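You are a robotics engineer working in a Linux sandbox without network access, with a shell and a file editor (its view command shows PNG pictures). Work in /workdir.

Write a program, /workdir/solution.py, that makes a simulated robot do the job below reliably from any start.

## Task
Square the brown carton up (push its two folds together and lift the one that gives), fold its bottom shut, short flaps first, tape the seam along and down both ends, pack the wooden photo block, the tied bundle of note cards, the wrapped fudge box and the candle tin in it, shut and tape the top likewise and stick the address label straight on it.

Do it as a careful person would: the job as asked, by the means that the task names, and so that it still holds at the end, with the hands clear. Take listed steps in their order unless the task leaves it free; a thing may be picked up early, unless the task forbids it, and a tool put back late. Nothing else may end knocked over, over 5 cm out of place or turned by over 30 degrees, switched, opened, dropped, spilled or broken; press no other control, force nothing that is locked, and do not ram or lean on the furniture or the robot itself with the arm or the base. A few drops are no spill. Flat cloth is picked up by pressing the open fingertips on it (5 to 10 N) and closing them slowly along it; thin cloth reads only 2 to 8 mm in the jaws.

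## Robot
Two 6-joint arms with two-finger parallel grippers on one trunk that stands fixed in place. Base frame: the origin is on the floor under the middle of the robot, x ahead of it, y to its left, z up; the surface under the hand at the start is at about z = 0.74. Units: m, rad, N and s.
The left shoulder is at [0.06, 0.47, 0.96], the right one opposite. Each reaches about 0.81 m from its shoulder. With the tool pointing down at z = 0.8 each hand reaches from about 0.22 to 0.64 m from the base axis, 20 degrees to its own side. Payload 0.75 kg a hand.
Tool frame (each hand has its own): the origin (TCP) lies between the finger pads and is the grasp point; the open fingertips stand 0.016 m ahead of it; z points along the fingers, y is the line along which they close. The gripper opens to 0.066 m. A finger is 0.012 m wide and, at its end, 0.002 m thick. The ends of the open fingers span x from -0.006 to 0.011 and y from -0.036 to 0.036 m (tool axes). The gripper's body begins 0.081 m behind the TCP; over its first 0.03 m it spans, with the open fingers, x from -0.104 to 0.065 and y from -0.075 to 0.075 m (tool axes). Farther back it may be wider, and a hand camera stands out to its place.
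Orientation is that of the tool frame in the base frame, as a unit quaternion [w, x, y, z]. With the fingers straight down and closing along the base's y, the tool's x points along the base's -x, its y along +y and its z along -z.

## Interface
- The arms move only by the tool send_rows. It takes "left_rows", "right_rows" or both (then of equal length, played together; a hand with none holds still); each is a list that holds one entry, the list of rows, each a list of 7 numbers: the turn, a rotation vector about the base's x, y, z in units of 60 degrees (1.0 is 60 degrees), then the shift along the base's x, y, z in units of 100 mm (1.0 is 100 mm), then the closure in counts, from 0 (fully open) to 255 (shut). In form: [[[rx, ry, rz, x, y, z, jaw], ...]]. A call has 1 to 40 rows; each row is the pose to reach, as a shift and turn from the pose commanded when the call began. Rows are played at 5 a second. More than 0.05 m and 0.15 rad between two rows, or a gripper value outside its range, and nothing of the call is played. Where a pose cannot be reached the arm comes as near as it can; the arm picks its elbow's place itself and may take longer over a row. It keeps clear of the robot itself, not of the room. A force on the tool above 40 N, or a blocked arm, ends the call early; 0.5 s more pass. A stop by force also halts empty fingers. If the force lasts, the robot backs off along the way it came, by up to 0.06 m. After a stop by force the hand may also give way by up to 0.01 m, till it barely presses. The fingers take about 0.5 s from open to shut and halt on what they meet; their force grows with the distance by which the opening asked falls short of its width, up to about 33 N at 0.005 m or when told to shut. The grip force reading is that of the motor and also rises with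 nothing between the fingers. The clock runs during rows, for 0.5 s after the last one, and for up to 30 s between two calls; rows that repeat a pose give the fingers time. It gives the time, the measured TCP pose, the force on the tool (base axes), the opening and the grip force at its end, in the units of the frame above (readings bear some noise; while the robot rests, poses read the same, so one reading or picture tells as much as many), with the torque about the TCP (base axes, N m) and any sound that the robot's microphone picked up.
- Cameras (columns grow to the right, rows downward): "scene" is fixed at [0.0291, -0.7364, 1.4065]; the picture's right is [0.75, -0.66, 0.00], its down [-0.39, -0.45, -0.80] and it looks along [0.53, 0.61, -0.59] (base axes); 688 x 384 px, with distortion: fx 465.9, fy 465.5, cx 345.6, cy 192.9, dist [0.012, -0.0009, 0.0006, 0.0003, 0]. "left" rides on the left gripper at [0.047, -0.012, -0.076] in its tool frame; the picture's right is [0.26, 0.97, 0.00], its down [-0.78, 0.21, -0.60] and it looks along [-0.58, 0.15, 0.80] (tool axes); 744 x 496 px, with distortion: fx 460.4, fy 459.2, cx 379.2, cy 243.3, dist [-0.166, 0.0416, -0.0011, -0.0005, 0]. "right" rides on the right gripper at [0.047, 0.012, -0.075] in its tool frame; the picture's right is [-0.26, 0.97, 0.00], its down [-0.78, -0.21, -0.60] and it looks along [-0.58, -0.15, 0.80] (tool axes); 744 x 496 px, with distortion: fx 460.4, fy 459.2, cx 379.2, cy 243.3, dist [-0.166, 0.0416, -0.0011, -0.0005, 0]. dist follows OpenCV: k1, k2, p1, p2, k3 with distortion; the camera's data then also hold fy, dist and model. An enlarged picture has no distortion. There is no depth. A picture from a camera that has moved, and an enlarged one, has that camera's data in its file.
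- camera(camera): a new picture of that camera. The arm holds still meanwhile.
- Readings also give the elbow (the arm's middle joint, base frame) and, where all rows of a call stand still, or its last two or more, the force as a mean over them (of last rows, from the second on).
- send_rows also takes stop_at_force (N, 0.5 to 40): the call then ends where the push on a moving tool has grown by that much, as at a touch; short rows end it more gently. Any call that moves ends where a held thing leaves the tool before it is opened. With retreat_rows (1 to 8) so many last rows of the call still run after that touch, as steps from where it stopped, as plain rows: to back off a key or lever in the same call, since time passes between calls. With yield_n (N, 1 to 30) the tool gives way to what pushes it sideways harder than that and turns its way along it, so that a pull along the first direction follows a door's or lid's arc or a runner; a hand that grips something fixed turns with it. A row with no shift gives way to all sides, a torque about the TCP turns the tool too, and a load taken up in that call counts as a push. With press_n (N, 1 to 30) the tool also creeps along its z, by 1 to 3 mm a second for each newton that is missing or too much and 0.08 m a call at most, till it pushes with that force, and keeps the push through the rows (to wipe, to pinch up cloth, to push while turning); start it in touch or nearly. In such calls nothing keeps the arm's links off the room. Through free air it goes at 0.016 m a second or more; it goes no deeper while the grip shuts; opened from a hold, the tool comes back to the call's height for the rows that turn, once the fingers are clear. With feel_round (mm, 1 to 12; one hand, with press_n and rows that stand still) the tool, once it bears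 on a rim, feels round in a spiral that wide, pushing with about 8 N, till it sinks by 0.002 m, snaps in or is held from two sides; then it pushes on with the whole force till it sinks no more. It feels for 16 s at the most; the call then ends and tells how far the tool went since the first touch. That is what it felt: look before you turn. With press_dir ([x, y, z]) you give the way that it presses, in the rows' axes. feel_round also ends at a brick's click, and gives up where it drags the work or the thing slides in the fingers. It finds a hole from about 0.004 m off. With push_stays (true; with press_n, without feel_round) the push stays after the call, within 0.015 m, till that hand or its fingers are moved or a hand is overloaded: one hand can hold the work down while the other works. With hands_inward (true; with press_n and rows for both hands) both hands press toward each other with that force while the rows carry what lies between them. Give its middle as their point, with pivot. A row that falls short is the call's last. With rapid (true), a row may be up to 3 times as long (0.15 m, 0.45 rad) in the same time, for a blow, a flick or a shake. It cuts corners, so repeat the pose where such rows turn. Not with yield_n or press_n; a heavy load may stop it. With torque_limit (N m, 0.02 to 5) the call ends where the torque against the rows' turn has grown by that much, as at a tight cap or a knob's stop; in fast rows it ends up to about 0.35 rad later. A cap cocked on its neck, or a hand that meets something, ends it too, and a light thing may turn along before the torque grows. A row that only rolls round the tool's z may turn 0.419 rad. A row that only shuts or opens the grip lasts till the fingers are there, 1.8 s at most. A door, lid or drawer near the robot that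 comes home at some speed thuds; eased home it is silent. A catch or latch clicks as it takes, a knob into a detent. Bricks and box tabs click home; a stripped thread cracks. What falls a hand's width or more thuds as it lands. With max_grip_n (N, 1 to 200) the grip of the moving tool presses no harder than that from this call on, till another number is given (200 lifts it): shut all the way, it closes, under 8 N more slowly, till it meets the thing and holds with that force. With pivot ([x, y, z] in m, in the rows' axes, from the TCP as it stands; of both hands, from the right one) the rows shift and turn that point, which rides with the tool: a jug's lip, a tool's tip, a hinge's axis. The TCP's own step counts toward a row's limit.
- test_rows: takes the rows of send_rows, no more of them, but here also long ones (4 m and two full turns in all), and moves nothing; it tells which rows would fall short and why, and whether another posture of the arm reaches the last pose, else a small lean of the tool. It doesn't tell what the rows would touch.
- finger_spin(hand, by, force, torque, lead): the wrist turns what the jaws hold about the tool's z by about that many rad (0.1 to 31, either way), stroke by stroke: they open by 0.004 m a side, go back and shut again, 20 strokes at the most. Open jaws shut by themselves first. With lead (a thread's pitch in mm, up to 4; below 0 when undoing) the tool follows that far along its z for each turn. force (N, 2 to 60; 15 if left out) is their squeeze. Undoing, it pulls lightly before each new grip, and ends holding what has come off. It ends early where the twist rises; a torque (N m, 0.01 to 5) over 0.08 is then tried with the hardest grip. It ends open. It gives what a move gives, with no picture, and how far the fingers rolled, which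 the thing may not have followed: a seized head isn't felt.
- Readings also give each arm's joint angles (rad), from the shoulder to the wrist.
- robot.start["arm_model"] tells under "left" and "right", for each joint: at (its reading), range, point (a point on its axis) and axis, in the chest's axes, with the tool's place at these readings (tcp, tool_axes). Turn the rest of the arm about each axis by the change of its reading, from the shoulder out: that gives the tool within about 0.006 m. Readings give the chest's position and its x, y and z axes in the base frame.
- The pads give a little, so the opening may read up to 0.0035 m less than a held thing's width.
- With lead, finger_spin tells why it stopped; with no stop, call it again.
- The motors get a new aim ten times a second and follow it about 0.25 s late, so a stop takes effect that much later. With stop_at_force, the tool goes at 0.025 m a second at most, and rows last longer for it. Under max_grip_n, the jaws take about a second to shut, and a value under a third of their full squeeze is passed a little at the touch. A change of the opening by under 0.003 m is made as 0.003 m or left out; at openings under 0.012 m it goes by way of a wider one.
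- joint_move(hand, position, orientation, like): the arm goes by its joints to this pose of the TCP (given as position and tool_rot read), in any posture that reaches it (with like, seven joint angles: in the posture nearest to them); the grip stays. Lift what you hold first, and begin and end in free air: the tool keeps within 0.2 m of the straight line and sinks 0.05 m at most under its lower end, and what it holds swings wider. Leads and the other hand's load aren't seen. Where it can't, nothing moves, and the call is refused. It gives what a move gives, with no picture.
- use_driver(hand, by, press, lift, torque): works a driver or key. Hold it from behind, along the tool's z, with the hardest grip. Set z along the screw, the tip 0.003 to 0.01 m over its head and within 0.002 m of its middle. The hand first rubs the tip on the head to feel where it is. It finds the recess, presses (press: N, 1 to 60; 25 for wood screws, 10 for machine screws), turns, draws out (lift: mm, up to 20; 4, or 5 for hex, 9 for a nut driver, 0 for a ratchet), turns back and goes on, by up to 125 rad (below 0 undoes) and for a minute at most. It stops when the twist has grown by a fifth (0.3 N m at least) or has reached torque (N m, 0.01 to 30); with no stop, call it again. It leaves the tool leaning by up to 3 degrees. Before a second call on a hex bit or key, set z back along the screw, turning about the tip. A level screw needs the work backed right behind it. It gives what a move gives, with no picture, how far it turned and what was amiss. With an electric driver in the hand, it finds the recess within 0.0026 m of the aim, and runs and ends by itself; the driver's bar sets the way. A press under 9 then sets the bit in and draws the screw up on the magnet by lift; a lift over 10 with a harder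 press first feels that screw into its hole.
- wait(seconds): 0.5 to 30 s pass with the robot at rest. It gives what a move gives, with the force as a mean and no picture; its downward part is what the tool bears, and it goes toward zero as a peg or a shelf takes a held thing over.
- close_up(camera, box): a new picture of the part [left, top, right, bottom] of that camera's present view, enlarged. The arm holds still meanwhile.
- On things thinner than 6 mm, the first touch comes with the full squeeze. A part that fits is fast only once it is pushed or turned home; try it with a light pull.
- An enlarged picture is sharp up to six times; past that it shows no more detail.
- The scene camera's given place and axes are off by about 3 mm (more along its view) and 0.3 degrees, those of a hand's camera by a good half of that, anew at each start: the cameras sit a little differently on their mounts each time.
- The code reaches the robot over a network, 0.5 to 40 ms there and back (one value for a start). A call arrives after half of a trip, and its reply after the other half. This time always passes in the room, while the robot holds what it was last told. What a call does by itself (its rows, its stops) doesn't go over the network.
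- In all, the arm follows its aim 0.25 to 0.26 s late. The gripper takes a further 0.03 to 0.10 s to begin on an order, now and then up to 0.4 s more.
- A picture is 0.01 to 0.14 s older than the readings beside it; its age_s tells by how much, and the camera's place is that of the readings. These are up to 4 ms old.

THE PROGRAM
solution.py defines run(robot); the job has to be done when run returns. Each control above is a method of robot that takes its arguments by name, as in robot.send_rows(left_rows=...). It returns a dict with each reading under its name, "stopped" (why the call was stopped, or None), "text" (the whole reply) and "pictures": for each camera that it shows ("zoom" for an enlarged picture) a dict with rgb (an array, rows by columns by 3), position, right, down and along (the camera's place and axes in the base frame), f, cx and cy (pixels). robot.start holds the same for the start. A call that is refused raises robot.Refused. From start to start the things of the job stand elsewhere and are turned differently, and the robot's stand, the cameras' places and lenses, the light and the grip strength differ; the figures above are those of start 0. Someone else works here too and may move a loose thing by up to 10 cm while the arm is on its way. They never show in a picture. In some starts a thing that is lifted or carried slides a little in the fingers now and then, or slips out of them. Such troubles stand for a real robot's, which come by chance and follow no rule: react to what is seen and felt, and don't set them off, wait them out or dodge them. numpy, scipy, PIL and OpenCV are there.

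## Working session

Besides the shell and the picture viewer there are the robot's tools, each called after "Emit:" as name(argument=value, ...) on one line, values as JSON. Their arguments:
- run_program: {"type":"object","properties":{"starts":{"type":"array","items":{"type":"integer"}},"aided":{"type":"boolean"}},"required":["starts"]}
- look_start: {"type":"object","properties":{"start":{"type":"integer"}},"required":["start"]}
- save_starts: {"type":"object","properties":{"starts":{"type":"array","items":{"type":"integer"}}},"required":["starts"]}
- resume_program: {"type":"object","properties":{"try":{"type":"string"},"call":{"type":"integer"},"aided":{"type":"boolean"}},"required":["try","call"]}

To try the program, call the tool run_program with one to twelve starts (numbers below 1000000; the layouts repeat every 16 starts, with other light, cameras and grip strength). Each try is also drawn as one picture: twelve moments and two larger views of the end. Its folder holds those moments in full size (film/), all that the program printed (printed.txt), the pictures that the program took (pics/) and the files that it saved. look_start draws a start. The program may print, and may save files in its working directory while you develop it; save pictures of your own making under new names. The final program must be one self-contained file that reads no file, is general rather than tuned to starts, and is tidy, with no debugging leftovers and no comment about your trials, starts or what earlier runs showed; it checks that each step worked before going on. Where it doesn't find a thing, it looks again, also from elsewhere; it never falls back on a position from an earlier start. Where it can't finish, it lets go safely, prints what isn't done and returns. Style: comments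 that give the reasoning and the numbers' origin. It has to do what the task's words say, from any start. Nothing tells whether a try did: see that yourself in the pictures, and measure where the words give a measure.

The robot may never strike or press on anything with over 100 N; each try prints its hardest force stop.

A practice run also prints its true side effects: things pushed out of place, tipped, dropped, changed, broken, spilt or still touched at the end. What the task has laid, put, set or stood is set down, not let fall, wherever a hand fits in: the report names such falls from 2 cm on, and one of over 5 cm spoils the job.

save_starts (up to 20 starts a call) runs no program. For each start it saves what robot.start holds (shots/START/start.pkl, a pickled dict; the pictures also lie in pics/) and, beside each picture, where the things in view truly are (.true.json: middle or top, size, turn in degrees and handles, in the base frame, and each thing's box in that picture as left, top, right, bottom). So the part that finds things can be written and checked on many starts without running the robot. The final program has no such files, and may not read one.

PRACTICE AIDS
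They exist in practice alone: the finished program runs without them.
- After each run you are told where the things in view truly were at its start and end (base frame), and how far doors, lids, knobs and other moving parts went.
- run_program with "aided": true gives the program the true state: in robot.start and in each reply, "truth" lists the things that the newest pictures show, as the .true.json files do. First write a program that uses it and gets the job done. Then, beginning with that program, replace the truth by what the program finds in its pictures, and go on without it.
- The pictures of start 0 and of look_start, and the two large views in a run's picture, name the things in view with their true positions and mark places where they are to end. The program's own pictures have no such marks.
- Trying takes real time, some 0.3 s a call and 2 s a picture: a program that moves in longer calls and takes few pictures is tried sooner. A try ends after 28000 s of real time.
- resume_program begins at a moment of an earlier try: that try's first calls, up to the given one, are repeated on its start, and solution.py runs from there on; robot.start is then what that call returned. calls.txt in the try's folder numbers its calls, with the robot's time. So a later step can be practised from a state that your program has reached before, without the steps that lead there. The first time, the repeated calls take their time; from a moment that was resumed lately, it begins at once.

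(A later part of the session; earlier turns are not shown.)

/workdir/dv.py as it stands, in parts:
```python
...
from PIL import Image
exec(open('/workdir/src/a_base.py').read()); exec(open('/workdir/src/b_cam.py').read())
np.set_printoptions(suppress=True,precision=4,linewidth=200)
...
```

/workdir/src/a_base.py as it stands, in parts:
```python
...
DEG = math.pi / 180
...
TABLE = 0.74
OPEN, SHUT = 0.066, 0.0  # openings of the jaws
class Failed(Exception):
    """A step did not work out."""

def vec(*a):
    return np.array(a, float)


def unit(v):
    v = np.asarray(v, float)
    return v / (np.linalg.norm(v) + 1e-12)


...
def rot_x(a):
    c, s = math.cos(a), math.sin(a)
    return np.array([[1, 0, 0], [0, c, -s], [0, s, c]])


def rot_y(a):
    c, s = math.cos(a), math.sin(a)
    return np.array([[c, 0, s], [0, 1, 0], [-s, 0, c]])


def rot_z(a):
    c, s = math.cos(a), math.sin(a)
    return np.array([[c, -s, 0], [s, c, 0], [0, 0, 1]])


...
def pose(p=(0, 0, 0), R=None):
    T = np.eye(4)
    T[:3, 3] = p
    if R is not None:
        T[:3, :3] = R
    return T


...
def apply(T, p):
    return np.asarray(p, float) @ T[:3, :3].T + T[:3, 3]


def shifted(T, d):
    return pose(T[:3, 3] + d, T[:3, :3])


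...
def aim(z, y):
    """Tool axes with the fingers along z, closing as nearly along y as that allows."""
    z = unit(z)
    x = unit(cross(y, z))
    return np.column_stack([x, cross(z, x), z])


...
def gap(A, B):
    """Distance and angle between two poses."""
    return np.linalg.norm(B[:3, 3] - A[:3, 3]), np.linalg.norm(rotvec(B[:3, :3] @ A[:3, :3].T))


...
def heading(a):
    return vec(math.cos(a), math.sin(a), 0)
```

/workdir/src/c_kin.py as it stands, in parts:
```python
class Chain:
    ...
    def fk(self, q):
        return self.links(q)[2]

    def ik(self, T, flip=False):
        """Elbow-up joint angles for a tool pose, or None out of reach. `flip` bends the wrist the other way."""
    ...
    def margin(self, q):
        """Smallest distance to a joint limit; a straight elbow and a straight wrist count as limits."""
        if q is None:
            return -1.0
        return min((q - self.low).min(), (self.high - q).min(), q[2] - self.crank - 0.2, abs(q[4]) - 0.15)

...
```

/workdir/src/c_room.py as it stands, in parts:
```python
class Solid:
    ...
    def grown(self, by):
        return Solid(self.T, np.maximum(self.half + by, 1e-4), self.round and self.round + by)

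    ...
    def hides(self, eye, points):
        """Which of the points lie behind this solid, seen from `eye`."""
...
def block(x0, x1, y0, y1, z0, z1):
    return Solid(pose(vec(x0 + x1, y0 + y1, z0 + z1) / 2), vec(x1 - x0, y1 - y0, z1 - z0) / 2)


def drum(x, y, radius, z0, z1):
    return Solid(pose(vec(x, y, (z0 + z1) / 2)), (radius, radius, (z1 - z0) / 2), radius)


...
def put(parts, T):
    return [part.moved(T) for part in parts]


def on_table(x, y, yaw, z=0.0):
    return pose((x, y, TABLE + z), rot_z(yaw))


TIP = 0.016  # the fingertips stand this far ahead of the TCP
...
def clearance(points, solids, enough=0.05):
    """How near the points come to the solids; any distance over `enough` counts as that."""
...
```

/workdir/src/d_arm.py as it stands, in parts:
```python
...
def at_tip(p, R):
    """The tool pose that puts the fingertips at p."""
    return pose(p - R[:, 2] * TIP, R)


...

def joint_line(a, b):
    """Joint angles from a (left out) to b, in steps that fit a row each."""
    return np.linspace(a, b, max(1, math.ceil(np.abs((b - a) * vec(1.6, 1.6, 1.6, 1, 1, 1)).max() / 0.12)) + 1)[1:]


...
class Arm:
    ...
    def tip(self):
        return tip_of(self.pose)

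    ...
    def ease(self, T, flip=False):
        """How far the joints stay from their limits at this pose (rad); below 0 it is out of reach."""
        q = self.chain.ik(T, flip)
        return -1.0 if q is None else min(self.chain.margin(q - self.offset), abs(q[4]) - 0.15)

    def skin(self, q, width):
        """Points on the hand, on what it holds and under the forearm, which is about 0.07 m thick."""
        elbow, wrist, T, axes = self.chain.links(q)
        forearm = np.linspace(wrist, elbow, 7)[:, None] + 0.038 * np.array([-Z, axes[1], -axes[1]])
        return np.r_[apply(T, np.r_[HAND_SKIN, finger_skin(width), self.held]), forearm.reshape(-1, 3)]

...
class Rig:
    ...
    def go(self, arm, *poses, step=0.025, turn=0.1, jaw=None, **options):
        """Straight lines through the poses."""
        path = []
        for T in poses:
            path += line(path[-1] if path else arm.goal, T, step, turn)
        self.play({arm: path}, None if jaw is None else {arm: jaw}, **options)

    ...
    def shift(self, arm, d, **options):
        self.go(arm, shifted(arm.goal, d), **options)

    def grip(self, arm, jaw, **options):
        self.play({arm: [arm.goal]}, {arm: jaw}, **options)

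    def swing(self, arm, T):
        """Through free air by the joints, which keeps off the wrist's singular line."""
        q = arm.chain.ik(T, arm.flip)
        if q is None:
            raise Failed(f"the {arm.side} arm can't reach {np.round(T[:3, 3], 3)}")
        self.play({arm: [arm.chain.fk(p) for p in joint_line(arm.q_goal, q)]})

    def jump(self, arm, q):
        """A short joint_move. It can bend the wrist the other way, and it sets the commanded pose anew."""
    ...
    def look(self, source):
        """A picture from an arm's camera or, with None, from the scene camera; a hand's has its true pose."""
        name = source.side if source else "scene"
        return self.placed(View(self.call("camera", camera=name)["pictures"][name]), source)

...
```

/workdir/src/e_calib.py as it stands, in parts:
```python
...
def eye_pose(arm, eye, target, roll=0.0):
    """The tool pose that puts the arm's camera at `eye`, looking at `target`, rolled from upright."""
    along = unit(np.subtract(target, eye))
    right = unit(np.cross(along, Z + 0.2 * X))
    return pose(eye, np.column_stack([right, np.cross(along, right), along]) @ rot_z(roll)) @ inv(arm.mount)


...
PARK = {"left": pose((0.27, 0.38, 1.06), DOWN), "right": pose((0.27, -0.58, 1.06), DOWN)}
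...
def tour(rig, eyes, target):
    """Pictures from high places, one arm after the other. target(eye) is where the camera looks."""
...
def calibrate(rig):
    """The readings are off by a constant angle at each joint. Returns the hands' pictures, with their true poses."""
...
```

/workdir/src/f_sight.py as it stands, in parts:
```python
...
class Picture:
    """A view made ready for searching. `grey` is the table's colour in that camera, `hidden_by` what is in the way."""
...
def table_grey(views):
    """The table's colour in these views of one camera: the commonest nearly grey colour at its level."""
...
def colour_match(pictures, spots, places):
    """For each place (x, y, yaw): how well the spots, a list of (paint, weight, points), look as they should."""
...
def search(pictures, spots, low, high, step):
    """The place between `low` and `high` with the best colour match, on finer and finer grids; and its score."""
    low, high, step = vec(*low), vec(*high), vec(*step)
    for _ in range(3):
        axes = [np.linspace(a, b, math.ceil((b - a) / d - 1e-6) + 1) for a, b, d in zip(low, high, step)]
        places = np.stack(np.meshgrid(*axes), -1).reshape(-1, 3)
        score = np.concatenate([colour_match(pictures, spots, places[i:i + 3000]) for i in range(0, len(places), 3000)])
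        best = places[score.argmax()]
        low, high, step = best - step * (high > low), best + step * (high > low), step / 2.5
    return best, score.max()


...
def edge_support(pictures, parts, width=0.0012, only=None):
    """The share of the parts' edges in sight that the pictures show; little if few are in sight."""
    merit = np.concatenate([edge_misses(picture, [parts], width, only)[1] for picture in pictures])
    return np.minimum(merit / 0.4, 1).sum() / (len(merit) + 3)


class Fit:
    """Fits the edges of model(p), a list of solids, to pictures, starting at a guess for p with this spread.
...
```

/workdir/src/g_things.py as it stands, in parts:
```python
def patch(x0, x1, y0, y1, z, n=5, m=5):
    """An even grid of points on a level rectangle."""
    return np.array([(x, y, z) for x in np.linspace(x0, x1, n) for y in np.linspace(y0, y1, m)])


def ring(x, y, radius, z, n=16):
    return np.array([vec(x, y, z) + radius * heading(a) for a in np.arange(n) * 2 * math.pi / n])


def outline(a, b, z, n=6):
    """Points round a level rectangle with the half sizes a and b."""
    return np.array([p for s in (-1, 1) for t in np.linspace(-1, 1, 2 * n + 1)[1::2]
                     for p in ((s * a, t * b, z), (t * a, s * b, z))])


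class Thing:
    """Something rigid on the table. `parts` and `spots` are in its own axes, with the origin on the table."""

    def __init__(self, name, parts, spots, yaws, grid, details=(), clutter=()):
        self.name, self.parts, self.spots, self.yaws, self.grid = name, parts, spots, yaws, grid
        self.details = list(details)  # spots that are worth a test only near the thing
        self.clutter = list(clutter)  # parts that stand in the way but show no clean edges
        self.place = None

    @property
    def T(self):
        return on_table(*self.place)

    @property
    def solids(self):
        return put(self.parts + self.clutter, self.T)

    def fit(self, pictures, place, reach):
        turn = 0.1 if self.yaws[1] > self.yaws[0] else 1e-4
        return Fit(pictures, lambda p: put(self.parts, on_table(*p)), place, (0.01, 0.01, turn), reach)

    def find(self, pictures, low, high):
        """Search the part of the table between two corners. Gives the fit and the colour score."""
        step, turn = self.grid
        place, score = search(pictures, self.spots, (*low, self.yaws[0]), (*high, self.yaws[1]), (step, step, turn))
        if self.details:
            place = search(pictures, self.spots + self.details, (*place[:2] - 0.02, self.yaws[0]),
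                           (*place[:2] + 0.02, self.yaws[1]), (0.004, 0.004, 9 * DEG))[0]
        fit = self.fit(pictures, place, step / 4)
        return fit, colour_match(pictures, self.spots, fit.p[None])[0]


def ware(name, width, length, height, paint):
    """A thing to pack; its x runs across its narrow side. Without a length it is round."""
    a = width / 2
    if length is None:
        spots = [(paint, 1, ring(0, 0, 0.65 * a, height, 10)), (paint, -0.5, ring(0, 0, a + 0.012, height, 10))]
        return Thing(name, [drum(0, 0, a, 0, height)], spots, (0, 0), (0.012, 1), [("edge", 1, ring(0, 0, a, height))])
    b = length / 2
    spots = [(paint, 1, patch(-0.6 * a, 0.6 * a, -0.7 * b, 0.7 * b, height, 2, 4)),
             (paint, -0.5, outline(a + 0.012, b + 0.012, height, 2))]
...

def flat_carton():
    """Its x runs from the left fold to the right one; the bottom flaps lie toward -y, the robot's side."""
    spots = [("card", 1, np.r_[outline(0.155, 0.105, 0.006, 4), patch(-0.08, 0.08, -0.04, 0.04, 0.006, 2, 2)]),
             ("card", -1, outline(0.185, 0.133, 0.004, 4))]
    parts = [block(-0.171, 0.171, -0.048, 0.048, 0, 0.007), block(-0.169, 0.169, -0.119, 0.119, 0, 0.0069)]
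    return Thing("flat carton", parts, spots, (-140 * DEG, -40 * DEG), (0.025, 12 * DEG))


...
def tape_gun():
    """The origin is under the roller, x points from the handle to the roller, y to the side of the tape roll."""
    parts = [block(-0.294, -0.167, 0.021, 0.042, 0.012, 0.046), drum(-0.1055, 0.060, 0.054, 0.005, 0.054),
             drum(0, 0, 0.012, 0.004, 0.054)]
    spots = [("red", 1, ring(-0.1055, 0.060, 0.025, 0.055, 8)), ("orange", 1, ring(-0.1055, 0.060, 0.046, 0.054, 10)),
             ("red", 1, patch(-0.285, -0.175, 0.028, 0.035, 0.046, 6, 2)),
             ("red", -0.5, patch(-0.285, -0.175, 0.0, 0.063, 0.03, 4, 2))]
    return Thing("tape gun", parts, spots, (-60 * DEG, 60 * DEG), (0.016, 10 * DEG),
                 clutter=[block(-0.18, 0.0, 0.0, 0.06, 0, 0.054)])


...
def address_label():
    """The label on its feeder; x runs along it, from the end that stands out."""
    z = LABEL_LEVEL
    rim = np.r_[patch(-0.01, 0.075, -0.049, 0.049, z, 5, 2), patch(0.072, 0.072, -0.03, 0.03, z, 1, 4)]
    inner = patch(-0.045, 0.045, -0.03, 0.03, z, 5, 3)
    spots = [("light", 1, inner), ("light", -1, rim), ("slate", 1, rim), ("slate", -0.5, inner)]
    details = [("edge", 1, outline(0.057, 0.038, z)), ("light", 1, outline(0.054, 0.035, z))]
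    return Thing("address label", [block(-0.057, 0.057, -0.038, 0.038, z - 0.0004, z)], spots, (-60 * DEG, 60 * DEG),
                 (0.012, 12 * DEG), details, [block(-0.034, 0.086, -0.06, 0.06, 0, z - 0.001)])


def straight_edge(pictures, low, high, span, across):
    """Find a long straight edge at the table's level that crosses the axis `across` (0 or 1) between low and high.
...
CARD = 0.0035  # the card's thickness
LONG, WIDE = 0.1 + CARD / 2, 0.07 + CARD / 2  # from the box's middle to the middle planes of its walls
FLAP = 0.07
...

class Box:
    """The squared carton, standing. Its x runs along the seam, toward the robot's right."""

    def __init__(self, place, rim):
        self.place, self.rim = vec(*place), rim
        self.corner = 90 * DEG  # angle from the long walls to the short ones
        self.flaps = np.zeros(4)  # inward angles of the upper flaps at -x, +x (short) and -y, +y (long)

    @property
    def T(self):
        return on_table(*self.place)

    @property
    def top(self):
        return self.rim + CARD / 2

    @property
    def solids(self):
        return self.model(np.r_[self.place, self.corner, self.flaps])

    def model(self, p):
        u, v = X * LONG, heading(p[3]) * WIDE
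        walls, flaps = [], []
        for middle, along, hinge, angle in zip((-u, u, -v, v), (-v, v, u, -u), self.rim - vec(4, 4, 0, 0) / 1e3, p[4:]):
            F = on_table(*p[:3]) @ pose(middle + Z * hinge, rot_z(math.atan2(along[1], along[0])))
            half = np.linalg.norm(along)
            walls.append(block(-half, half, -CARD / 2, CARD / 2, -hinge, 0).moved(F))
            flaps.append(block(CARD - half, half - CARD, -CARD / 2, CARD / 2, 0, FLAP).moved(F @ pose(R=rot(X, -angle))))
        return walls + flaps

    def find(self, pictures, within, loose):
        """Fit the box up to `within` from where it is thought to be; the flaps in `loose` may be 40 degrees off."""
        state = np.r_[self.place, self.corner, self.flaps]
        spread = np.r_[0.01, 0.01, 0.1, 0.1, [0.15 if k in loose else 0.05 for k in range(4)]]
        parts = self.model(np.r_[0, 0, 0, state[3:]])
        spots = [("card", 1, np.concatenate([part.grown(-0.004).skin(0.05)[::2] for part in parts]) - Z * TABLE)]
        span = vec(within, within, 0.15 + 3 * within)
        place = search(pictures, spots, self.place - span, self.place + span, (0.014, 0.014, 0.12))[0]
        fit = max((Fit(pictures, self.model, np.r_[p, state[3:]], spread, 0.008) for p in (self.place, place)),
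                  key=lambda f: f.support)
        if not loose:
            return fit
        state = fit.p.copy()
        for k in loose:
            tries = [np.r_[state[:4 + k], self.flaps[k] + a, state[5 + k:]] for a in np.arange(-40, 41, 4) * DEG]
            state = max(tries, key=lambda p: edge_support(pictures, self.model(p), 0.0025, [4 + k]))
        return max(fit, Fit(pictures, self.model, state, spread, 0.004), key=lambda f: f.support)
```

```bash
cd /workdir; python3 - <<'EOF'
p='/workdir/src/g_things.py'; s=open(p).read()
a=s.index('class Thing:'); b=s.index('def flat_carton')
s=s[:a]+'''class Thing:
    """Something rigid on the table. `parts` and `spots` are in its own axes, with the origin on the table."""

    def __init__(self, name, parts, spots, yaws, grid, least, details=(), clutter=()):
        self.name, self.parts, self.spots, self.yaws, self.grid = name, parts, spots, yaws, grid
        self.least = least  # the edge support and the colour score from which it counts as seen
        self.details = list(details)  # spots that are worth a test only near the thing
        self.clutter = list(clutter)  # parts that stand in the way but show no clean edges
        self.place = None  # x, y, yaw; None while it isn't known to lie on the table

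    @property
    def T(self):
        return on_table(*self.place)

    @property
    def solids(self):
        return put(self.parts + self.clutter, self.T)

    def check(self, pictures, place, reach=0.006):
        """Whether the pictures show the thing at about this place; if so, its exact place is noted."""
        turn = 0.1 if self.yaws[1] > self.yaws[0] else 1e-4
        fit = Fit(pictures, lambda p: put(self.parts, on_table(*p)), place, (0.01, 0.01, turn), reach)
        return self.accept(fit, colour_match(pictures, self.spots, fit.p[None])[0])

    def accept(self, fit, colour):
        seen = fit.support > self.least[0] and colour > self.least[1]
        if seen:
            self.place = fit.p
        return seen

    def find(self, pictures, low, high):
        """The same for anywhere between two corners."""
        step, turn = self.grid
        place = search(pictures, self.spots, (*low, self.yaws[0]), (*high, self.yaws[1]), (step, step, turn))
        if self.details:
            place = search(pictures, self.spots + self.details, (*place[:2] - 0.02, self.yaws[0]),
                           (*place[:2] + 0.02, self.yaws[1]), (0.004, 0.004, 9 * DEG))
        return self.check(pictures, place, step / 4)


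class Ware(Thing):
    """A thing to pack; its x runs across its narrow side. Without a length it is round."""

    def __init__(self, name, width, length, height, paint, least):
        self.width, self.height, self.round = width, height, length is None
        a, b = width / 2, (length or width) / 2
        if self.round:
            part, yaws, details = drum(0, 0, a, 0, height), (0, 0), [("edge", 1, ring(0, 0, a, height))]
            spots = [(paint, 1, ring(0, 0, 0.65 * a, height, 10)), (paint, -0.5, ring(0, 0, a + 0.012, height, 10))]
        else:
            part, yaws = block(-a, a, -b, b, 0, height), (-90 * DEG, 90 * DEG)
            spots = [(paint, 1, patch(-0.6 * a, 0.6 * a, -0.7 * b, 0.7 * b, height, 2, 4)),
                     (paint, -0.5, outline(a + 0.012, b + 0.012, height, 2))]
            details = [("edge", 1.5, outline(a, b, height)), ("edge", -0.7, outline(a + 0.009, b + 0.009, height / 2))]
        super().__init__(name, [part], spots, yaws, (0.012, 60 * DEG), (0.55, least), details)


def wares():
    """In the order of packing. Only a part of the photo is of one colour."""
    return [Ware("photo block", 0.054, 0.076, 0.024, "photo", 0.04), Ware("note cards", 0.052, 0.074, 0.020, "mint", 0.3),
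            Ware("fudge box", 0.050, 0.068, 0.034, "pink", 0.3), Ware("candle tin", 0.052, None, 0.035, "purple", 0.3)]


'''+s[b:]
s=s.replace('(0.025, 12 * DEG))','(0.025, 12 * DEG), (0.3, 0.6))').replace('(0.016, 10 * DEG),\n','(0.016, 10 * DEG), (0.55, 1.8),\n').replace('(0.012, 12 * DEG), details,','(0.012, 12 * DEG), (0.52, 0.6), details,')
s=s[:s.index('class Box:')]+'''class Box:
    """The squared carton, standing. Its x runs along the seam, toward the robot's right."""

    name = "box"

    def __init__(self, place, rim, flaps=(0, 0, 0, 0)):
        self.place, self.rim = vec(*place), rim
        self.corner = 90 * DEG  # angle from the long walls to the short ones
        self.flaps = vec(*flaps) * DEG  # inward angles of the upper flaps at -x, +x (short) and -y, +y (long)

    @property
    def T(self):
        return on_table(*self.place)

    @property
    def top(self):
        return self.rim + CARD / 2

    @property
    def state(self):
        return np.r_[self.place, self.corner, self.flaps]

    @property
    def parts(self):
        return self.model(np.r_[0, 0, 0, self.state[3:]], 0)

    @property
    def solids(self):
        return self.model(self.state)

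    def model(self, p, level=TABLE):
        """The four walls, then their flaps."""
        u, v = X * LONG, heading(p[3]) * WIDE
        walls, flaps = [], []
        for middle, along, hinge, angle in zip((-u, u, -v, v), (-v, v, u, -u), self.rim - vec(4, 4, 0, 0) / 1e3, p[4:]):
            F = pose((p[0], p[1], level), rot_z(p[2])) @ pose(middle + Z * hinge, rot_z(math.atan2(along[1], along[0])))
            half = np.linalg.norm(along)
            walls.append(block(-half, half, -CARD / 2, CARD / 2, -hinge, 0).moved(F))
            flaps.append(block(CARD - half, half - CARD, -CARD / 2, CARD / 2, 0, FLAP).moved(F @ pose(R=rot_x(-angle))))
        return walls + flaps

    def find(self, pictures, within, loose=()):
        """Whether the box shows up to `within` from where it is thought to be; if so, its state is noted.

        The flaps in `loose` may be 40 degrees off.
        """
        spread = np.r_[0.01, 0.01, 0.1, 0.1, [0.15 if k in loose else 0.05 for k in range(4)]]
        spots = [("card", 1, np.concatenate([part.grown(-0.004).skin(0.05)[::2] for part in self.parts]))]
        span = vec(within, within, 0.15 + 3 * within)
        place = search(pictures, spots, self.place - span, self.place + span, (0.014, 0.014, 0.12))
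        fits = [Fit(pictures, self.model, np.r_[p, self.state[3:]], spread, 0.008) for p in (self.place, place)]
        state = max(fits, key=lambda fit: fit.support).p
        for k in loose:
            tries = [np.r_[state[:4 + k], self.flaps[k] + a, state[5 + k:]] for a in np.arange(-40, 41, 4) * DEG]
            state = max(tries, key=lambda p: edge_support(pictures, self.model(p), 0.0025, [4 + k]))
        fits.append(Fit(pictures, self.model, state, spread, 0.004))
        return self.accept(max(fits, key=lambda fit: fit.support))

    def accept(self, fit):
        if fit.support > 0.45:
            self.place, self.corner, self.flaps = fit.p[:3], fit.p[3], fit.p[4:]
        return fit.support > 0.45
'''
open(p,'w').write(s)
p='/workdir/src/f_sight.py'; s=open(p).read()
s=s.replace('on finer and finer grids; and its score."""','on finer and finer grids."""').replace('    return best, score.max()\n','    return best\n')
open(p,'w').write(s)
p='/workdir/src/d_arm.py'; s=open(p).read()
s=s.replace('''def joint_line(a, b):
    """Joint angles from a (left out) to b, in steps that fit a row each."""
    return np.linspace(a, b, max(1, math.ceil(np.abs((b - a) * vec(1.6, 1.6, 1.6, 1, 1, 1)).max() / 0.12)) + 1)[1:]
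''','''def hand_at(p, toward_x, toward_y, closing):
    """The fingertips at p, pointing down, with the hand leaning toward x and y by these angles (degrees)."""
    return at_tip(vec(*p), aim(-vec(math.tan(toward_x * DEG), math.tan(toward_y * DEG), 1), closing))


def joint_gap(a, b):
    """The length of a move by the joints; the first three carry the hand farther."""
    return np.abs((b - a) * vec(1.6, 1.6, 1.6, 1, 1, 1)).max(-1)


def joint_line(a, b, step=0.12):
    """Joint angles from a (left out) to b, by default in steps that fit a row each."""
    return np.linspace(a, b, max(1, math.ceil(joint_gap(a, b) / step)) + 1)[1:]
''')
s=s.replace('''        """Points on the hand, on what it holds and under the forearm, which is about 0.07 m thick."""''','''        """Points on the hand, on what it holds and round the forearm, which is about 0.07 m thick."""''')
open(p,'w').write(s)
EOF
cat > src/h_bench.py <<'EOF'


GAP = 0.025  # what a travelling arm keeps clear: for the tracking error, cut corners and the models' roughness
EASE = 0.15  # rad from the joint limits; the command lies up to 0.1 rad beyond the pose under a push
TRUNK = [block(-0.1, 0.11, -0.4, 0.4, 0.86, 1.0), block(-0.1, 0.1, -0.1, 0.1, 0, 0.9)]
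GATE = vec(0, -0.4, 1.7, 0, 0.35, 0)  # a high pose, ahead of the shoulder, in which the wrist can change its side

Hand = collections.namedtuple("Hand", "arm T width flip", defaults=(SHUT, False))


class Sweep:
    """The room that a step takes with these hands and solids, and how well the arms reach their poses."""

    def __init__(self, hands, solids=()):
        self.hands, self.solids = list(hands), list(solids)

    def __add__(self, other):
        return Sweep(self.hands + other.hands, self.solids + other.solids)

    @functools.cached_property
    def points(self):
        return np.concatenate([h.arm.skin(h.arm.chain.ik(h.T, h.flip), h.width) for h in self.hands] +
                              [solid.skin(0.025) for solid in self.solids])

    @property
    def low(self):
        """The points at which a ware would be in the way; the tallest is 0.035 m high."""
        return self.points[self.points[:, 2] < TABLE + 0.047]

    def merit(self, solids, gap=GAP, ease=EASE):
        """1 with reach and room to spare, below 0 without."""
        merit = 1.0
        for h in self.hands:
            merit = min(merit, h.arm.ease(h.T, h.flip) / ease)
            if merit < 0:
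                return merit
        return min(merit, clearance(self.points, solids, gap) / gap)


def choose(options, merit, what):
    """Of the pairs (cost, option), the option whose merit exceeds its cost by most."""
    best, top = None, -math.inf
    for cost, option in sorted(options, key=lambda pair: pair[0]):
        if 1 - cost <= top:
            break
        value = merit(option)
        if value > 0 and value - cost > top:
            best, top = option, value - cost
    if best is None:
        raise Failed(f"there is no room or reach for {what}")
    return best


class Bench(Rig):
    """The robot with what it knows of the table."""

    def __init__(self, robot):
        super().__init__(robot)
        self.wares, self.flat, self.gun, self.label = wares(), flat_carton(), tape_gun(), address_label()
        self.box = None
        self.front = self.edge = None  # x of the table's front edge, y of its left one
        self.table, self.backdrop = block(0.2, 1.2, -1.3, 0.5, 0.5, TABLE), []
        self.grey = {}  # the table's colour in each hand's camera
        self.spots = {}  # where the carton is to be for each step
        self.wanted = np.zeros((0, 3))  # low points that later steps will sweep

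    def other(self, arm):
        return self.right if arm is self.left else self.left

    def solids(self, things):
        return [solid for thing in things if thing and thing.place is not None for solid in thing.solids]

    def fixtures(self, *but):
        """What has to stay where it is."""
        return TRUNK + self.backdrop + self.solids(t for t in (self.gun, self.label) if t not in but)

    def things(self, *but):
        """All that stands on the table."""
        return self.fixtures(*but) + self.solids(t for t in self.wares + [self.flat, self.box] if t not in but)

    def room(self, arm):
        return self.things() + [self.table] + self.other(arm).solids

    def route(self, arm, start, end):
        """Joint angles, from start (left out) to end, between which straight joint moves keep clear of the room."""
        solids, width = self.room(arm), max(arm.jaw, round(arm.width, 3))
        ends = [(arm.chain.fk(q), clearance(arm.skin(q, width), solids, GAP)) for q in (start, end)]

        def clear(q):
            # Where an end lies nearer than GAP to something, the way has only to gain room from there.
            p = arm.chain.fk(q)[:3, 3]
            need = min(GAP, *(room + 0.15 * np.linalg.norm(p - T[:3, 3]) for T, room in ends)) - 0.003
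            return clearance(arm.skin(q, width), solids, GAP) >= need

        vias = [arm.chain.ik(PARK[arm.side]), GATE * np.sign(start[4] ** np.eye(6, dtype=int)[4])]
        for q, (T, _) in zip((start, end), ends):
            back = unit((arm.chain.shoulder - T[:3, 3]) * vec(1, 1, 0))
            moves = [Z * up + way for up in (0, 0.04, 0.1, 0.2) for way in (0 * Z, -0.06 * T[:3, 2], 0.1 * back)]
            vias += [arm.chain.ik(shifted(T, d), q[4] < 0) for d in moves[1:]]
            vias += [q - vec(0, lift, 0, 0, 0, 0) for lift in (0.2, 0.5)]
        nodes = np.array([start, end] + [q for q in vias if arm.chain.margin(q) > 0.05 and q[4] * start[4] > 0])
        places = np.array([arm.chain.fk(q)[:3, 3] for q in nodes])
        cost = 0.1 + joint_gap(nodes[:, None], nodes) + 3 * np.linalg.norm(places[:, None] - places, axis=2)
        passed = set()
        while True:
            toward = shortest_path(cost, indices=1, return_predecessors=True)[1]
            if toward[0] < 0:
                raise Failed(f"the {arm.side} arm finds no free way")
            way = [0]
            while way[-1] != 1:
                way.append(toward[way[-1]])
            for leg in zip(way, way[1:]):
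                if leg not in passed and not all(map(clear, joint_line(*nodes[list(leg)], 0.06))):
                    cost[leg] = cost[leg[::-1]] = math.inf
                    break
                passed.add(leg)
            else:
                return nodes[way[1:]]

    def travel(self, arm, T, flip=False, jaw=None):
        """Through free air to the pose T."""
        end = arm.chain.ik(T, flip)
        if end is None:
            raise Failed(f"the {arm.side} arm can't reach {np.round(T[:3, 3], 3)}")
        if flip != arm.flip:
            gate = GATE * vec(1, 1, 1, 1, -1 if arm.flip else 1, 1)
            self.travel(arm, arm.chain.fk(gate), arm.flip)
            self.jump(arm, gate * vec(1, 1, 1, 1, -1, 1))
        for q in self.route(arm, arm.q_goal, end):
            self.swing(arm, arm.chain.fk(q))
        if jaw is not None and jaw != arm.jaw:
            self.grip(arm, jaw)

    def park(self, *arms):
        for arm in arms or self.arms:
            if gap(arm.goal, PARK[arm.side])[0] > 0.01:
                self.travel(arm, PARK[arm.side], jaw=OPEN)

    def picture(self, arm, subject):
        """A picture from where the hand is, with all that may hide the subject."""
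        return Picture(self.look(arm), self.grey[arm.side], self.other(arm).solids + self.things(subject)[len(TRUNK):])

    def view(self, arms, subject, target, way, distance):
        """A picture of the target from about this direction and distance, by the arm that does it best."""
        spokes = aim(way, X + Y)
        options = [(off / 90 + abs(far - 1) + abs(roll) / 900 + 0.2 * k, (arm, eye, roll * DEG))
                   for k, arm in enumerate(arms) for far in (1, 0.85, 1.2) for roll in range(-120, 121, 40)
                   for off in (0, 12, 25, 40) for turn in range(0, 360 if off else 1, 45)
                   for eye in [target + far * distance * spokes @ rot_z(turn * DEG) @ rot_y(off * DEG) @ Z]]
        rooms = {arm: self.room(arm) for arm in arms}
        near = target + ring(0, 0, 0.2 * distance, 0, 8)

        def merit(option):
            arm, eye, roll = option
            hidden = np.any([solid.hides(eye, near) for solid in self.other(arm).solids], axis=0).mean()
            return Sweep([Hand(arm, eye_pose(arm, eye, target, roll), OPEN)]).merit(rooms[arm], 0.035) - hidden

        arm, eye, roll = choose(options, merit, f"a look at the {subject.name}")
        self.travel(arm, eye_pose(arm, eye, target, roll), jaw=OPEN)
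        return self.picture(arm, subject)

    def nearer_first(self, point):
        return sorted((arm for arm in self.arms if not len(arm.held)),
                      key=lambda arm: np.linalg.norm(point - arm.chain.shoulder))

    def seek(self, thing):
        """Look for a thing that isn't where it was, from one new place after another."""
        middle, pictures = apply(thing.T, thing.parts[0].T[:3, 3]), []
        for k, aside in enumerate([(0, 0), (0, 0.1), (0, -0.1), (0.08, 0), (-0.08, 0)]):
            target = middle + vec(*aside, 0)
            pictures.append(self.view(self.nearer_first(target), thing, target, vec(-0.3, 3 * aside[1], 1), 0.36))
            reach = 0.14 + 0.04 * k
            if thing.find(pictures, thing.place[:2] - reach, thing.place[:2] + reach):
                return
        raise Failed(f"the {thing.name} can't be found")

    def confirm(self, thing, *pictures):
        """Take the thing's exact place from the pictures. If it has moved, find it and have the step begin anew."""
        before = thing.T
        if not thing.check(pictures, thing.place):
            if not thing.find(pictures, thing.place[:2] - 0.05, thing.place[:2] + 0.05):
                self.seek(thing)
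            raise Moved(f"the {thing.name} keeps moving")
        if gap(before, thing.T)[0] > 0.012:
            raise Moved(f"the {thing.name} keeps moving")

    def see_box(self, within=0.02, loose=(), arms=None):
        """Fit the box to a picture from either side, and to more if these don't show it."""
        box, pictures = self.box, []
        middle = apply(box.T, Z * box.rim)
        for k, way in enumerate([(-0.5, -0.5, 1), (-0.4, 0.6, 1), (-0.8, 0, 1), (0, 0, 1)]):
            able = arms or self.nearer_first(middle + 2 * Y * way[1])
            pictures.append(self.view(able, box, middle, vec(*way), 0.36 if k < 2 else 0.42))
            if k and box.find(pictures, within if k == 1 else 0.12, loose):
                return pictures
        raise Failed("the box can't be made out")

    def feel(self, arm, way, most=0.03):
        """Go on in small steps until the fingers meet something: the tool then stays 3 mm behind its goal."""
        free = arm.lag @ way
        for _ in range(round(most / 0.0025)):
            self.shift(arm, 0.0025 * way)
            if free - arm.lag @ way > 0.003:
                return
        raise Failed(f"the {arm.side} hand doesn't meet what it feels for")

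    def attempt(self, action, *args, tries=3):
        """Do an action that begins with a look, and do it again if it goes wrong."""
        while True:
            try:
                return action(self, *args)
            except Failed as why:
                tries -= 0.4 if isinstance(why, Moved) else 1
                if tries <= 0:
                    raise
                self.recover(why)

    def recover(self, why):
        """Stop pushing, and make sure that the commanded poses are known again."""
        for arm in self.arms:
            arm.push, arm.push_at = np.zeros(3), vec(0, 0, TIP)
            if arm.astray:
                self.jump(arm, arm.q - vec(0, 0.05, 0, 0, 0, 0))


# Camera places as for the calibration, in a row over the table.
SURVEY_EYES = {"left": [(0.36, 0.33, 1.17, 0), (0.36, 0.2, 1.17, 0), (0.36, 0.07, 1.17, 0)],
               "right": [(0.36, -0.12, 1.2, 0), (0.36, -0.3, 1.2, 10), (0.36, -0.48, 1.2, -20), (0.36, -0.64, 1.2, 0)]}


def survey(bench):
    """Calibrate the arms and find the table and all the things."""
    slanted, steep = calibrate(bench), []
    for moved in ((0, 0, 0, 0), (-0.04, 0, -0.05, 20), (0.04, 0, -0.08, -20)):
        eyes = {side: np.add(places, moved) for side, places in SURVEY_EYES.items()}
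        steep += tour(bench, eyes, lambda eye: vec(eye[0] + 0.05, eye[1], TABLE))
        bench.grey = {arm.side: table_grey([view for view in steep if view.arm is arm]) for arm in bench.arms}
        above, aside = ([Picture(view, bench.grey[view.arm.side]) for view in views] for views in (steep, slanted))
        missing = find_things(bench, above, above + aside)
        if not missing:
            return
    raise Failed(f"the {missing} can't be found")


def find_things(bench, above, around):
    """Returns the name of something that the pictures don't show, if there is any."""
    front, clear = straight_edge(above, 0.18, 0.36, (-0.55, 0.12), 0)
    edge, also = straight_edge(around, 0.05, 0.55, (front + 0.02, front + 0.35), 1)
    back, too = straight_edge(around, front + 0.3, front + 0.5, (edge - 0.68, edge - 0.38), 0)
    if min(clear, also, too) < 0.2:
        return "table's edge"
    # The leaflet, 0.42 m wide, stands on the line `back` and leans away by 36 degrees. Other things stand behind it.
    leaflet = block(-0.012, 0.03, -0.25, 0.25, 0, 0.33).moved(pose((back, edge - 0.525, TABLE), rot_y(36 * DEG)))
    bench.front, bench.edge = front, edge
    bench.backdrop = [leaflet, block(back + 0.06, 1.2, -1.3, 0.6, TABLE, TABLE + 0.2)]
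    areas = [(ware, above, (front, -0.25), (back, edge)) for ware in bench.wares]
    areas += [(bench.flat, above, (front + 0.05, -0.45), (back - 0.08, 0.05)),
              (bench.gun, above, (front + 0.22, -0.85), (back + 0.08, -0.28)),
              (bench.label, around, (front + 0.22, -0.2), (back + 0.04, edge - 0.05))]
    missing = [thing.name for thing, *area in areas if thing.place is None and not thing.find(*area)]
    return missing and missing[0]


def touch_table(bench):
    """The cameras leave the height open by some 4 mm; each hand feels the table to settle it."""
    for arm in bench.arms:
        side = 1 if arm is bench.left else -1
        options = [(abs(x - 0.38) + abs(y - side * 0.1) + lean / 100, hand_at((x, y, TABLE), 0, side * lean, closing))
                   for x in np.arange(bench.front + 0.03, 0.55, 0.02) for y in np.arange(-0.6, bench.edge - 0.03, 0.02)
                   for lean in (0, 12) for closing in (Y, side * X)]
        T = choose(options, lambda T: Sweep([Hand(arm, T)]).merit(bench.things()), "feeling the table")
        bench.travel(arm, shifted(T, 0.05 * Z), jaw=SHUT)
        bench.go(arm, shifted(T, 0.013 * Z), step=0.012)
        bench.feel(arm, -Z)
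        arm.chain.shoulder[2] += TABLE - arm.tip[2]
        arm.goal = arm.chain.fk(arm.q_goal)
        bench.shift(arm, 0.06 * Z)
        bench.park(arm)
EOF
python3 - <<'EOF'
p='/workdir/src/a_base.py'; s=open(p).read()
s=s.replace('''def vec(*a):''','''class Moved(Failed):
    """A thing isn't where it was, so the step has to be planned anew."""


def vec(*a):''')
open(p,'w').write(s)
p='/workdir/src/h_bench.py'; s=open(p).read()
s=s.replace("GATE * np.sign(start[4] ** np.eye(6, dtype=int)[4])]","gate(start[4] < 0)]")
s=s.replace('''GATE = vec(0, -0.4, 1.7, 0, 0.35, 0)  # a high pose, ahead of the shoulder, in which the wrist can change its side
''','')
s=s.replace('''class Sweep:''','''def gate(flip):
    """Joint angles high up, ahead of the shoulder, at which the wrist can change the way it is bent."""
    return vec(0, -0.4, 1.7, 0, -0.35 if flip else 0.35, 0)


class Sweep:''')
s=s.replace('''            gate = GATE * vec(1, 1, 1, 1, -1 if arm.flip else 1, 1)
            self.travel(arm, arm.chain.fk(gate), arm.flip)
            self.jump(arm, gate * vec(1, 1, 1, 1, -1, 1))''','''            self.travel(arm, arm.chain.fk(gate(arm.flip)), arm.flip)
            self.jump(arm, gate(flip))''')
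open(p,'w').write(s)
EOF
grep -l "dragged" old/*.py; grep -n -B12 "mark('dragged')" old/e[4-8].py | cut -c1-260 | head -40
```

```text
old/e8.py
old/e9.py
```

```bash
cd /workdir; cat old/e8.py | cut -c1-300; cat runs/0*_start11/out.txt 2>/dev/null | grep -c . ; grep -l "mark down" runs/*/out.txt; sed -n 1,60p runs/052_start11/out.txt | cut -c1-200; grep -n "tip=" runs/050_start11/out.txt | cut -c1-200;  grep -n "gun \|delta" runs/050_start11/out.txt | cut -c1-220
```

```text
RESUME=('030_start11','dragged')
def main(d,L,R):
    F=carton_frame(d); c0,ex,ey=cframe(d); P=lambda x,y,z:apply(F,(x,y,z))
    def RL(a): return aim(ex*math.sin(a*DEG)-Z*math.cos(a*DEG),-ex)
    def RR(a): return aim(-ex*math.sin(a*DEG)-Z*math.cos(a*DEG),-ex)
    def hook(p,a=17): return at_tip(p,RR(a))@pose((0,0.033,0))
    R.push_at=vec(0,-0.033,TIP)
    def state(): print('    L',np.round(apply(inv(F),L.tip)*1e3,1),np.round(L.force@F[:3,:3],1),'R',np.round(apply(inv(F)@R.pose,R.push_at)*1e3,1),np.round(R.force@F[:3,:3],1),'dist',round(1e3*np.linalg.norm(L.tip-apply(R.pose,R.push_at)),1))
    d.play({L:d.by_joints(L,at_tip(P(-0.112,0,0.07),RL(30))),R:d.by_joints(R,hook(P(0.252,0,0.07)))},{L:SHUT,R:OPEN})
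    d.both(at_tip(P(-0.112,0,-0.002),RL(30)),hook(P(0.252,0,-0.004)),step=0.008); state(); zero=apply(R.pose,R.push_at)[2]-0.74
    h=0.0078
    d.both(at_tip(P(-0.112,0,0.001),RL(30)),hook(P(0.252,0,0.016)),step=0.008)
    d.go(R,hook(P(0.252,0,zero+h)),step=0.008); d.settle(R,within=0.0005); state()
    d.both(at_tip(P(-0.102,0,0.001),RL(30)),hook(P(0.238,0,zero+h)),step=0.004); state()
    L.push=ex*22-Z*2; R.push=-ex*22; d.both(L.goal,R.goal); state()
    x0=(L.tip-c0)@ex+0.1015
    B=lambda th,r=0.138:P(x0+0.1+r*math.cos(th*DEG),0,0.0035+r*math.sin(th*DEG))
    th0=2
    for th,f in ((10,22),(20,14),(35,10),(55,10),(75,12),(76,12),(95,12),(118,10)):
        ths=np.linspace(th0,th,max(1,(th-th0)//3)+1)[1:]; m=(th+th0)/2*DEG; th0=th
        R.push=-(ex*math.cos(m)+Z*math.sin(m))*f; L.push=ex*f*math.cos(m)-Z*2
        if th==76:
            L.push=np.zeros(3); d.go(L,at_tip(P(-0.125,0,0.03),RL(30)),at_tip(P(-0.2,0,0.16),RL(30))); state(); d.cstate('left away'); continue
        d.play({R:[hook(B(t)) for t in ths],**({L:[L.goal]} if th<76 else {})}); state(); d.cstate(th)
    walls(d); d.mark('pushed')
    d.play({R:[hook(B(t)) for t in np.arange(115,94,-3)]}); R.push=np.zeros(3); state(); d.cstate('back')
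    d.play({R:[hook(B(95,0.145)),hook(B(88,0.15)),hook(B(80,0.16)),hook(B(75,0.2))]}); d.cstate('free')
    d.call('wait',seconds=15); d.cstate('15 s')
    d.mark('squared')
1434
runs/051_start11/out.txt
runs/052_start11/out.txt
runs/054_start11/out.txt
[207]  ([0.31, -0.052, 0.859], -52.0, 90) bb=90.3 fb=90.3 lb=90.0 lw=87.9 rb=90.0
[ 0.3681 -0.01    0.74  ]
[208] (0.14, 0.119, 25) roller [140.2   0.2 118.2] F [-0.8  0.8 -1.1] LF [-2.5  1.5 14.1]
[209]  ([0.31, -0.052, 0.859], -52.0, 90) bb=90.3 fb=90.3 lb=90.0 lw=87.9 rb=90.0
[210] (0.114, 0.119, 25) roller [118.2   0.4 117.5] F [ 4.   4.2 -7.5] LF [-2.7  1.5 15.5]
[211]  ([0.31, -0.052, 0.859], -52.0, 90) bb=90.3 fb=90.3 lb=90.0 lw=87.9 rb=90.0
  [212] ! ['heard: rip']
[212] (0.114, 0.175, 25) roller [112.2   0.6 175.2] F [ 3.   0.4 -5.8] LF [-2.1  1.2 13.6]
[213]  ([0.31, -0.052, 0.859], -52.0, 90) bb=90.3 fb=90.3 lb=90.0 lw=87.9 rb=90.0
  [214] ! ['heard: rip']
[214] (0.113, 0.19, 25) roller [111.9  -1.5 186.7] F [-0.1  0.6 -7.6] LF [-1.9  1.  13.9]
[215]  ([0.31, -0.052, 0.859], -52.0, 90) bb=90.3 fb=90.3 lb=90.0 lw=87.9 rb=90.0
[216] (0.095, 0.19, 20) roller [ 96.1   0.8 186.5] F [ 0.5  1.  -8.1] LF [-2.2  1.4 13.1]
[217]  ([0.31, -0.052, 0.859], -52.0, 90) bb=90.3 fb=90.3 lb=90.0 lw=87.9 rb=90.0
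[218] (0.095, 0.179, 20) roller [ 96.    3.5 181.6] F [2.  1.  3.4] LF [-1.4  1.  13.1]
[219]  ([0.31, -0.052, 0.859], -52.0, 90) bb=90.3 fb=90.3 lb=90.0 lw=87.9 rb=90.0
  [220] ! ['heard: rip']
[220] (0.06, 0.179, 10) roller [ 63.9   1.8 182. ] F [ 1.3 -0.3 -2.3] LF [-2.2  1.1 13.1]
[221]  ([0.31, -0.052, 0.859], -52.0, 90) bb=90.3 fb=90.3 lb=90.0 lw=87.9 rb=90.0
  [222] ! ['heard: rip']
[222] (0.02, 0.179, 0) roller [ 23.    4.4 183.1] F [ 3.2 -3.7  1.7] LF [-2.4  0.8 13.8]
[223]  ([0.31, -0.052, 0.859], -52.0, 90) bb=90.3 fb=90.3 lb=90.0 lw=87.9 rb=90.0
[-0.6271  0.5772  1.2512 -0.7351  1.362  -1.408 ]
     l tip [-44.5  56.6 170.5] lag [-4.2 -0.2 -0.6] F [-4.3  2.9 18.8] w 0.0
== mark half call 229
  [230] ! ['heard: rip, rip']
[230] (-0.03, 0.179, -15) roller [-27.9   3.8 183.9] F [ 2.6 -3.3  0.9] LF [-4.3  1.6 18. ]
[231]  ([0.31, -0.053, 0.859], -52.0, 90) bb=90.3 fb=90.3 ft=1.6 lb=90.0 lw=87.8 rb=90.0
  [232] ! ['heard: rip']
[232] (-0.07, 0.179, -30) roller [-66.3   3.7 184.9] F [ 4.7 -4.3  1.2] LF [-4.7  2.1 16.8]
[233]  ([0.31, -0.053, 0.859], -52.0, 90) bb=90.3 fb=90.3 lb=90.0 lw=87.8 rb=90.0
  [234] ! ['heard: rip, rip']
[234] (-0.1, 0.179, -42) roller [-97.1   2.9 184.5] F [ 6.1 -3.7  0. ] LF [-4.4  1.5 18.6]
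[235]  ([0.31, -0.053, 0.859], -52.0, 90) bb=90.3 fb=90.3 lb=90.0 lw=87.8 rb=90.0
[237] (-0.122, 0.181, -45) roller [-122.     0.6  181.8] F [ 6.2 -5.1 -3.5] LF [-3.8  1.  18.3]
[238]  ([0.31, -0.053, 0.859], -52.0, 90) bb=90.3 fb=90.3 lb=90.0 lw=87.8 rb=90.0
[239] (-0.122, 0.163, -45) roller [-122.9    1.1  164.2] F [-0.4  0.6 -1. ] LF [-4.1  1.8 17.7]
[240]  ([0.31, -0.053, 0.859], -52.0, 90) bb=90.3 fb=90.3 lb=90.0 lw=87.8 rb=90.0
[241] (-0.114, 0.163, -45) roller [-113.4   -0.   156.2] F [-10.8   6.2  -6.8] LF [-4.7  0.6 17.5]
[242]  ([0.311, -0.054, 0.859], -52.0, 90) bb=90.3 fb=90.3 lb=90.0 lw=87.8 rb=90.0
[243] (-0.114, 0.14, -45) roller [-112.6    2.5  143.9] F [-2.4 -0.2 -1.1] LF [-4.7  1.4 16.6]
[244]  ([0.311, -0.054, 0.859], -52.0, 90) bb=90.3 fb=90.3 lb=90.0 lw=87.8 rb=90.0
[245] (-0.114, 0.118, -45) roller [-111.8    2.8  122.1] F [-4.   0.4 -0.1] LF [-4.9  0.1 15.5]
[246]  ([0.311, -0.054, 0.859], -52.0, 90) bb=90.3 fb=90.3 lb=90.0 lw=87.8 rb=90.0
== mark down call 247
  [248] ! ['heard: snap']
[248] (-0.114, 0.118, -40) roller [-111.4    0.4  113.1] F [-11.2   7.1  -6.4] LF [-4.5  0.1 16.1]
[249]  ([0.311, -0.054, 0.859], -52.0, 90) bb=90.3 fb=90.3 lb=90.0 lw=87.8 rb=90.0
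[250] (-0.114, 0.118, -35) roller [-112.3   -0.1  116.8] F [-10.    5.5  -5.6] LF [-4.   0.2 17. ]
[251]  ([0.311, -0.054, 0.859], -52.0, 90) bb=90.3 fb=90.3 lb=90.0 lw=87.8 rb=90.0
[252] (-0.114, 0.118, -30) roller [-115.7    0.4  119.3] F [-9.1  3.6 -5. ] LF [-3.4  0.5 16.4]
[253]  ([0.311, -0.054, 0.859], -52.0, 90) bb=90.3 fb=90.3 lb=90.0 lw=87.8 rb=90.0
[254] (-0.114, 0.118, -25) roller [-117.6   -0.5  122.1] F [-10.7   4.5  -3.6] LF [-2.7  1.1 15.7]
[255]  ([0.311, -0.055, 0.859], -52.0, 90) bb=90.3 fb=90.3 lb=90.0 lw=87.8 rb=90.0
[256] (-0.114, 0.118, -20) roller [-120.2   -0.5  125.3] F [-10.1   4.1  -2. ] LF [-4.   0.2 16.3]
[257]  ([0.311, -0.055, 0.859], -52.0, 90) bb=90.3 fb=90.3 lb=90.0 lw=87.8 rb=90.0
[258] (-0.14, 0.118, -20) roller [-140.3    0.7  117.9] F [ 6.3 -5.7 -3.4] LF [-4.3  0.5 16.6]
[259]  ([0.311, -0.055, 0.859], -52.0, 90) bb=90.3 fb=90.3 lb=90.0 lw=87.8 rb=90.0
== mark off call 259
2:[167]  r tip=[ 0.3121 -0.0435  0.9458] lag=[-0.7  0.2 -1.2] rot=[-0.2 -0.1  0.4] F=[1.4 1.7 6.6] w=0.0022
23:[192]  r tip=[ 0.4182 -0.5843  0.951 ] lag=[ 0.6  4.1 -1.2] rot=[-0.1  0.1  0.9] F=[-5.2  1.9 -1.2] w=0.0659
25:[196]  r tip=[ 0.4166 -0.5887  0.751 ] lag=[-1.  -0.4 -1.2] rot=[ 0.  -0.  -0.1] F=[ 1.6 -0.6  2.6] w=0.0659
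26:[197]  r tip=[ 0.4162 -0.589   0.7505] lag=[-1.5 -0.6 -1.7] rot=[-0.1  0.1 -0. ] F=[-1.5  0.   7.1] w=0.023
28:[199]  r tip=[ 0.4211 -0.5273  0.752 ] lag=[ 0.5 -2.  -0.1] rot=[ 0.2 -0.1 -0.5] F=[ 3.7 -1.7 -2.8] w=0.0223
30:[201]  r tip=[ 0.422 -0.493  0.917] lag=[-0.5  1.  -0.4] rot=[ 0.2 -0.5 -0.1] F=[1.6 1.2 0.1] w=0.0218
32:[203]  r tip=[ 0.5288 -0.1804  1.0445] lag=[-1.7  0.1 -5.3] rot=[-0.1  0.9 -0.1] F=[-4.9 -1.5 -3.4] w=0.0218
22:delta 7.499999999999999
27:   gun [0.45, -0.56, 0.769] 18.0 0 centre err(uvw) [ 1.3 -1.3  3.8] handle err [ 1.1 -3.1  1.2] ['red tape gun']
29:   gun [0.424, -0.48, 0.77] 60.0 3 centre err(uvw) [3.3 1.5 3.3] handle err [2.4 2.1 2.6] ['red tape gun']
31:   gun [0.396, -0.462, 0.884] 98.0 63 centre err(uvw) [ 5.7  4.1 -0.8] handle err [ 5.1  4.9 -0.1] ['red tape gun']
34:   gun [0.523, -0.209, 0.998] 153.0 90 centre err(uvw) [7.1 2.5 4.8] handle err [6.5 2.4 4.9] ['red tape gun']
35:== mark gun call 206
```

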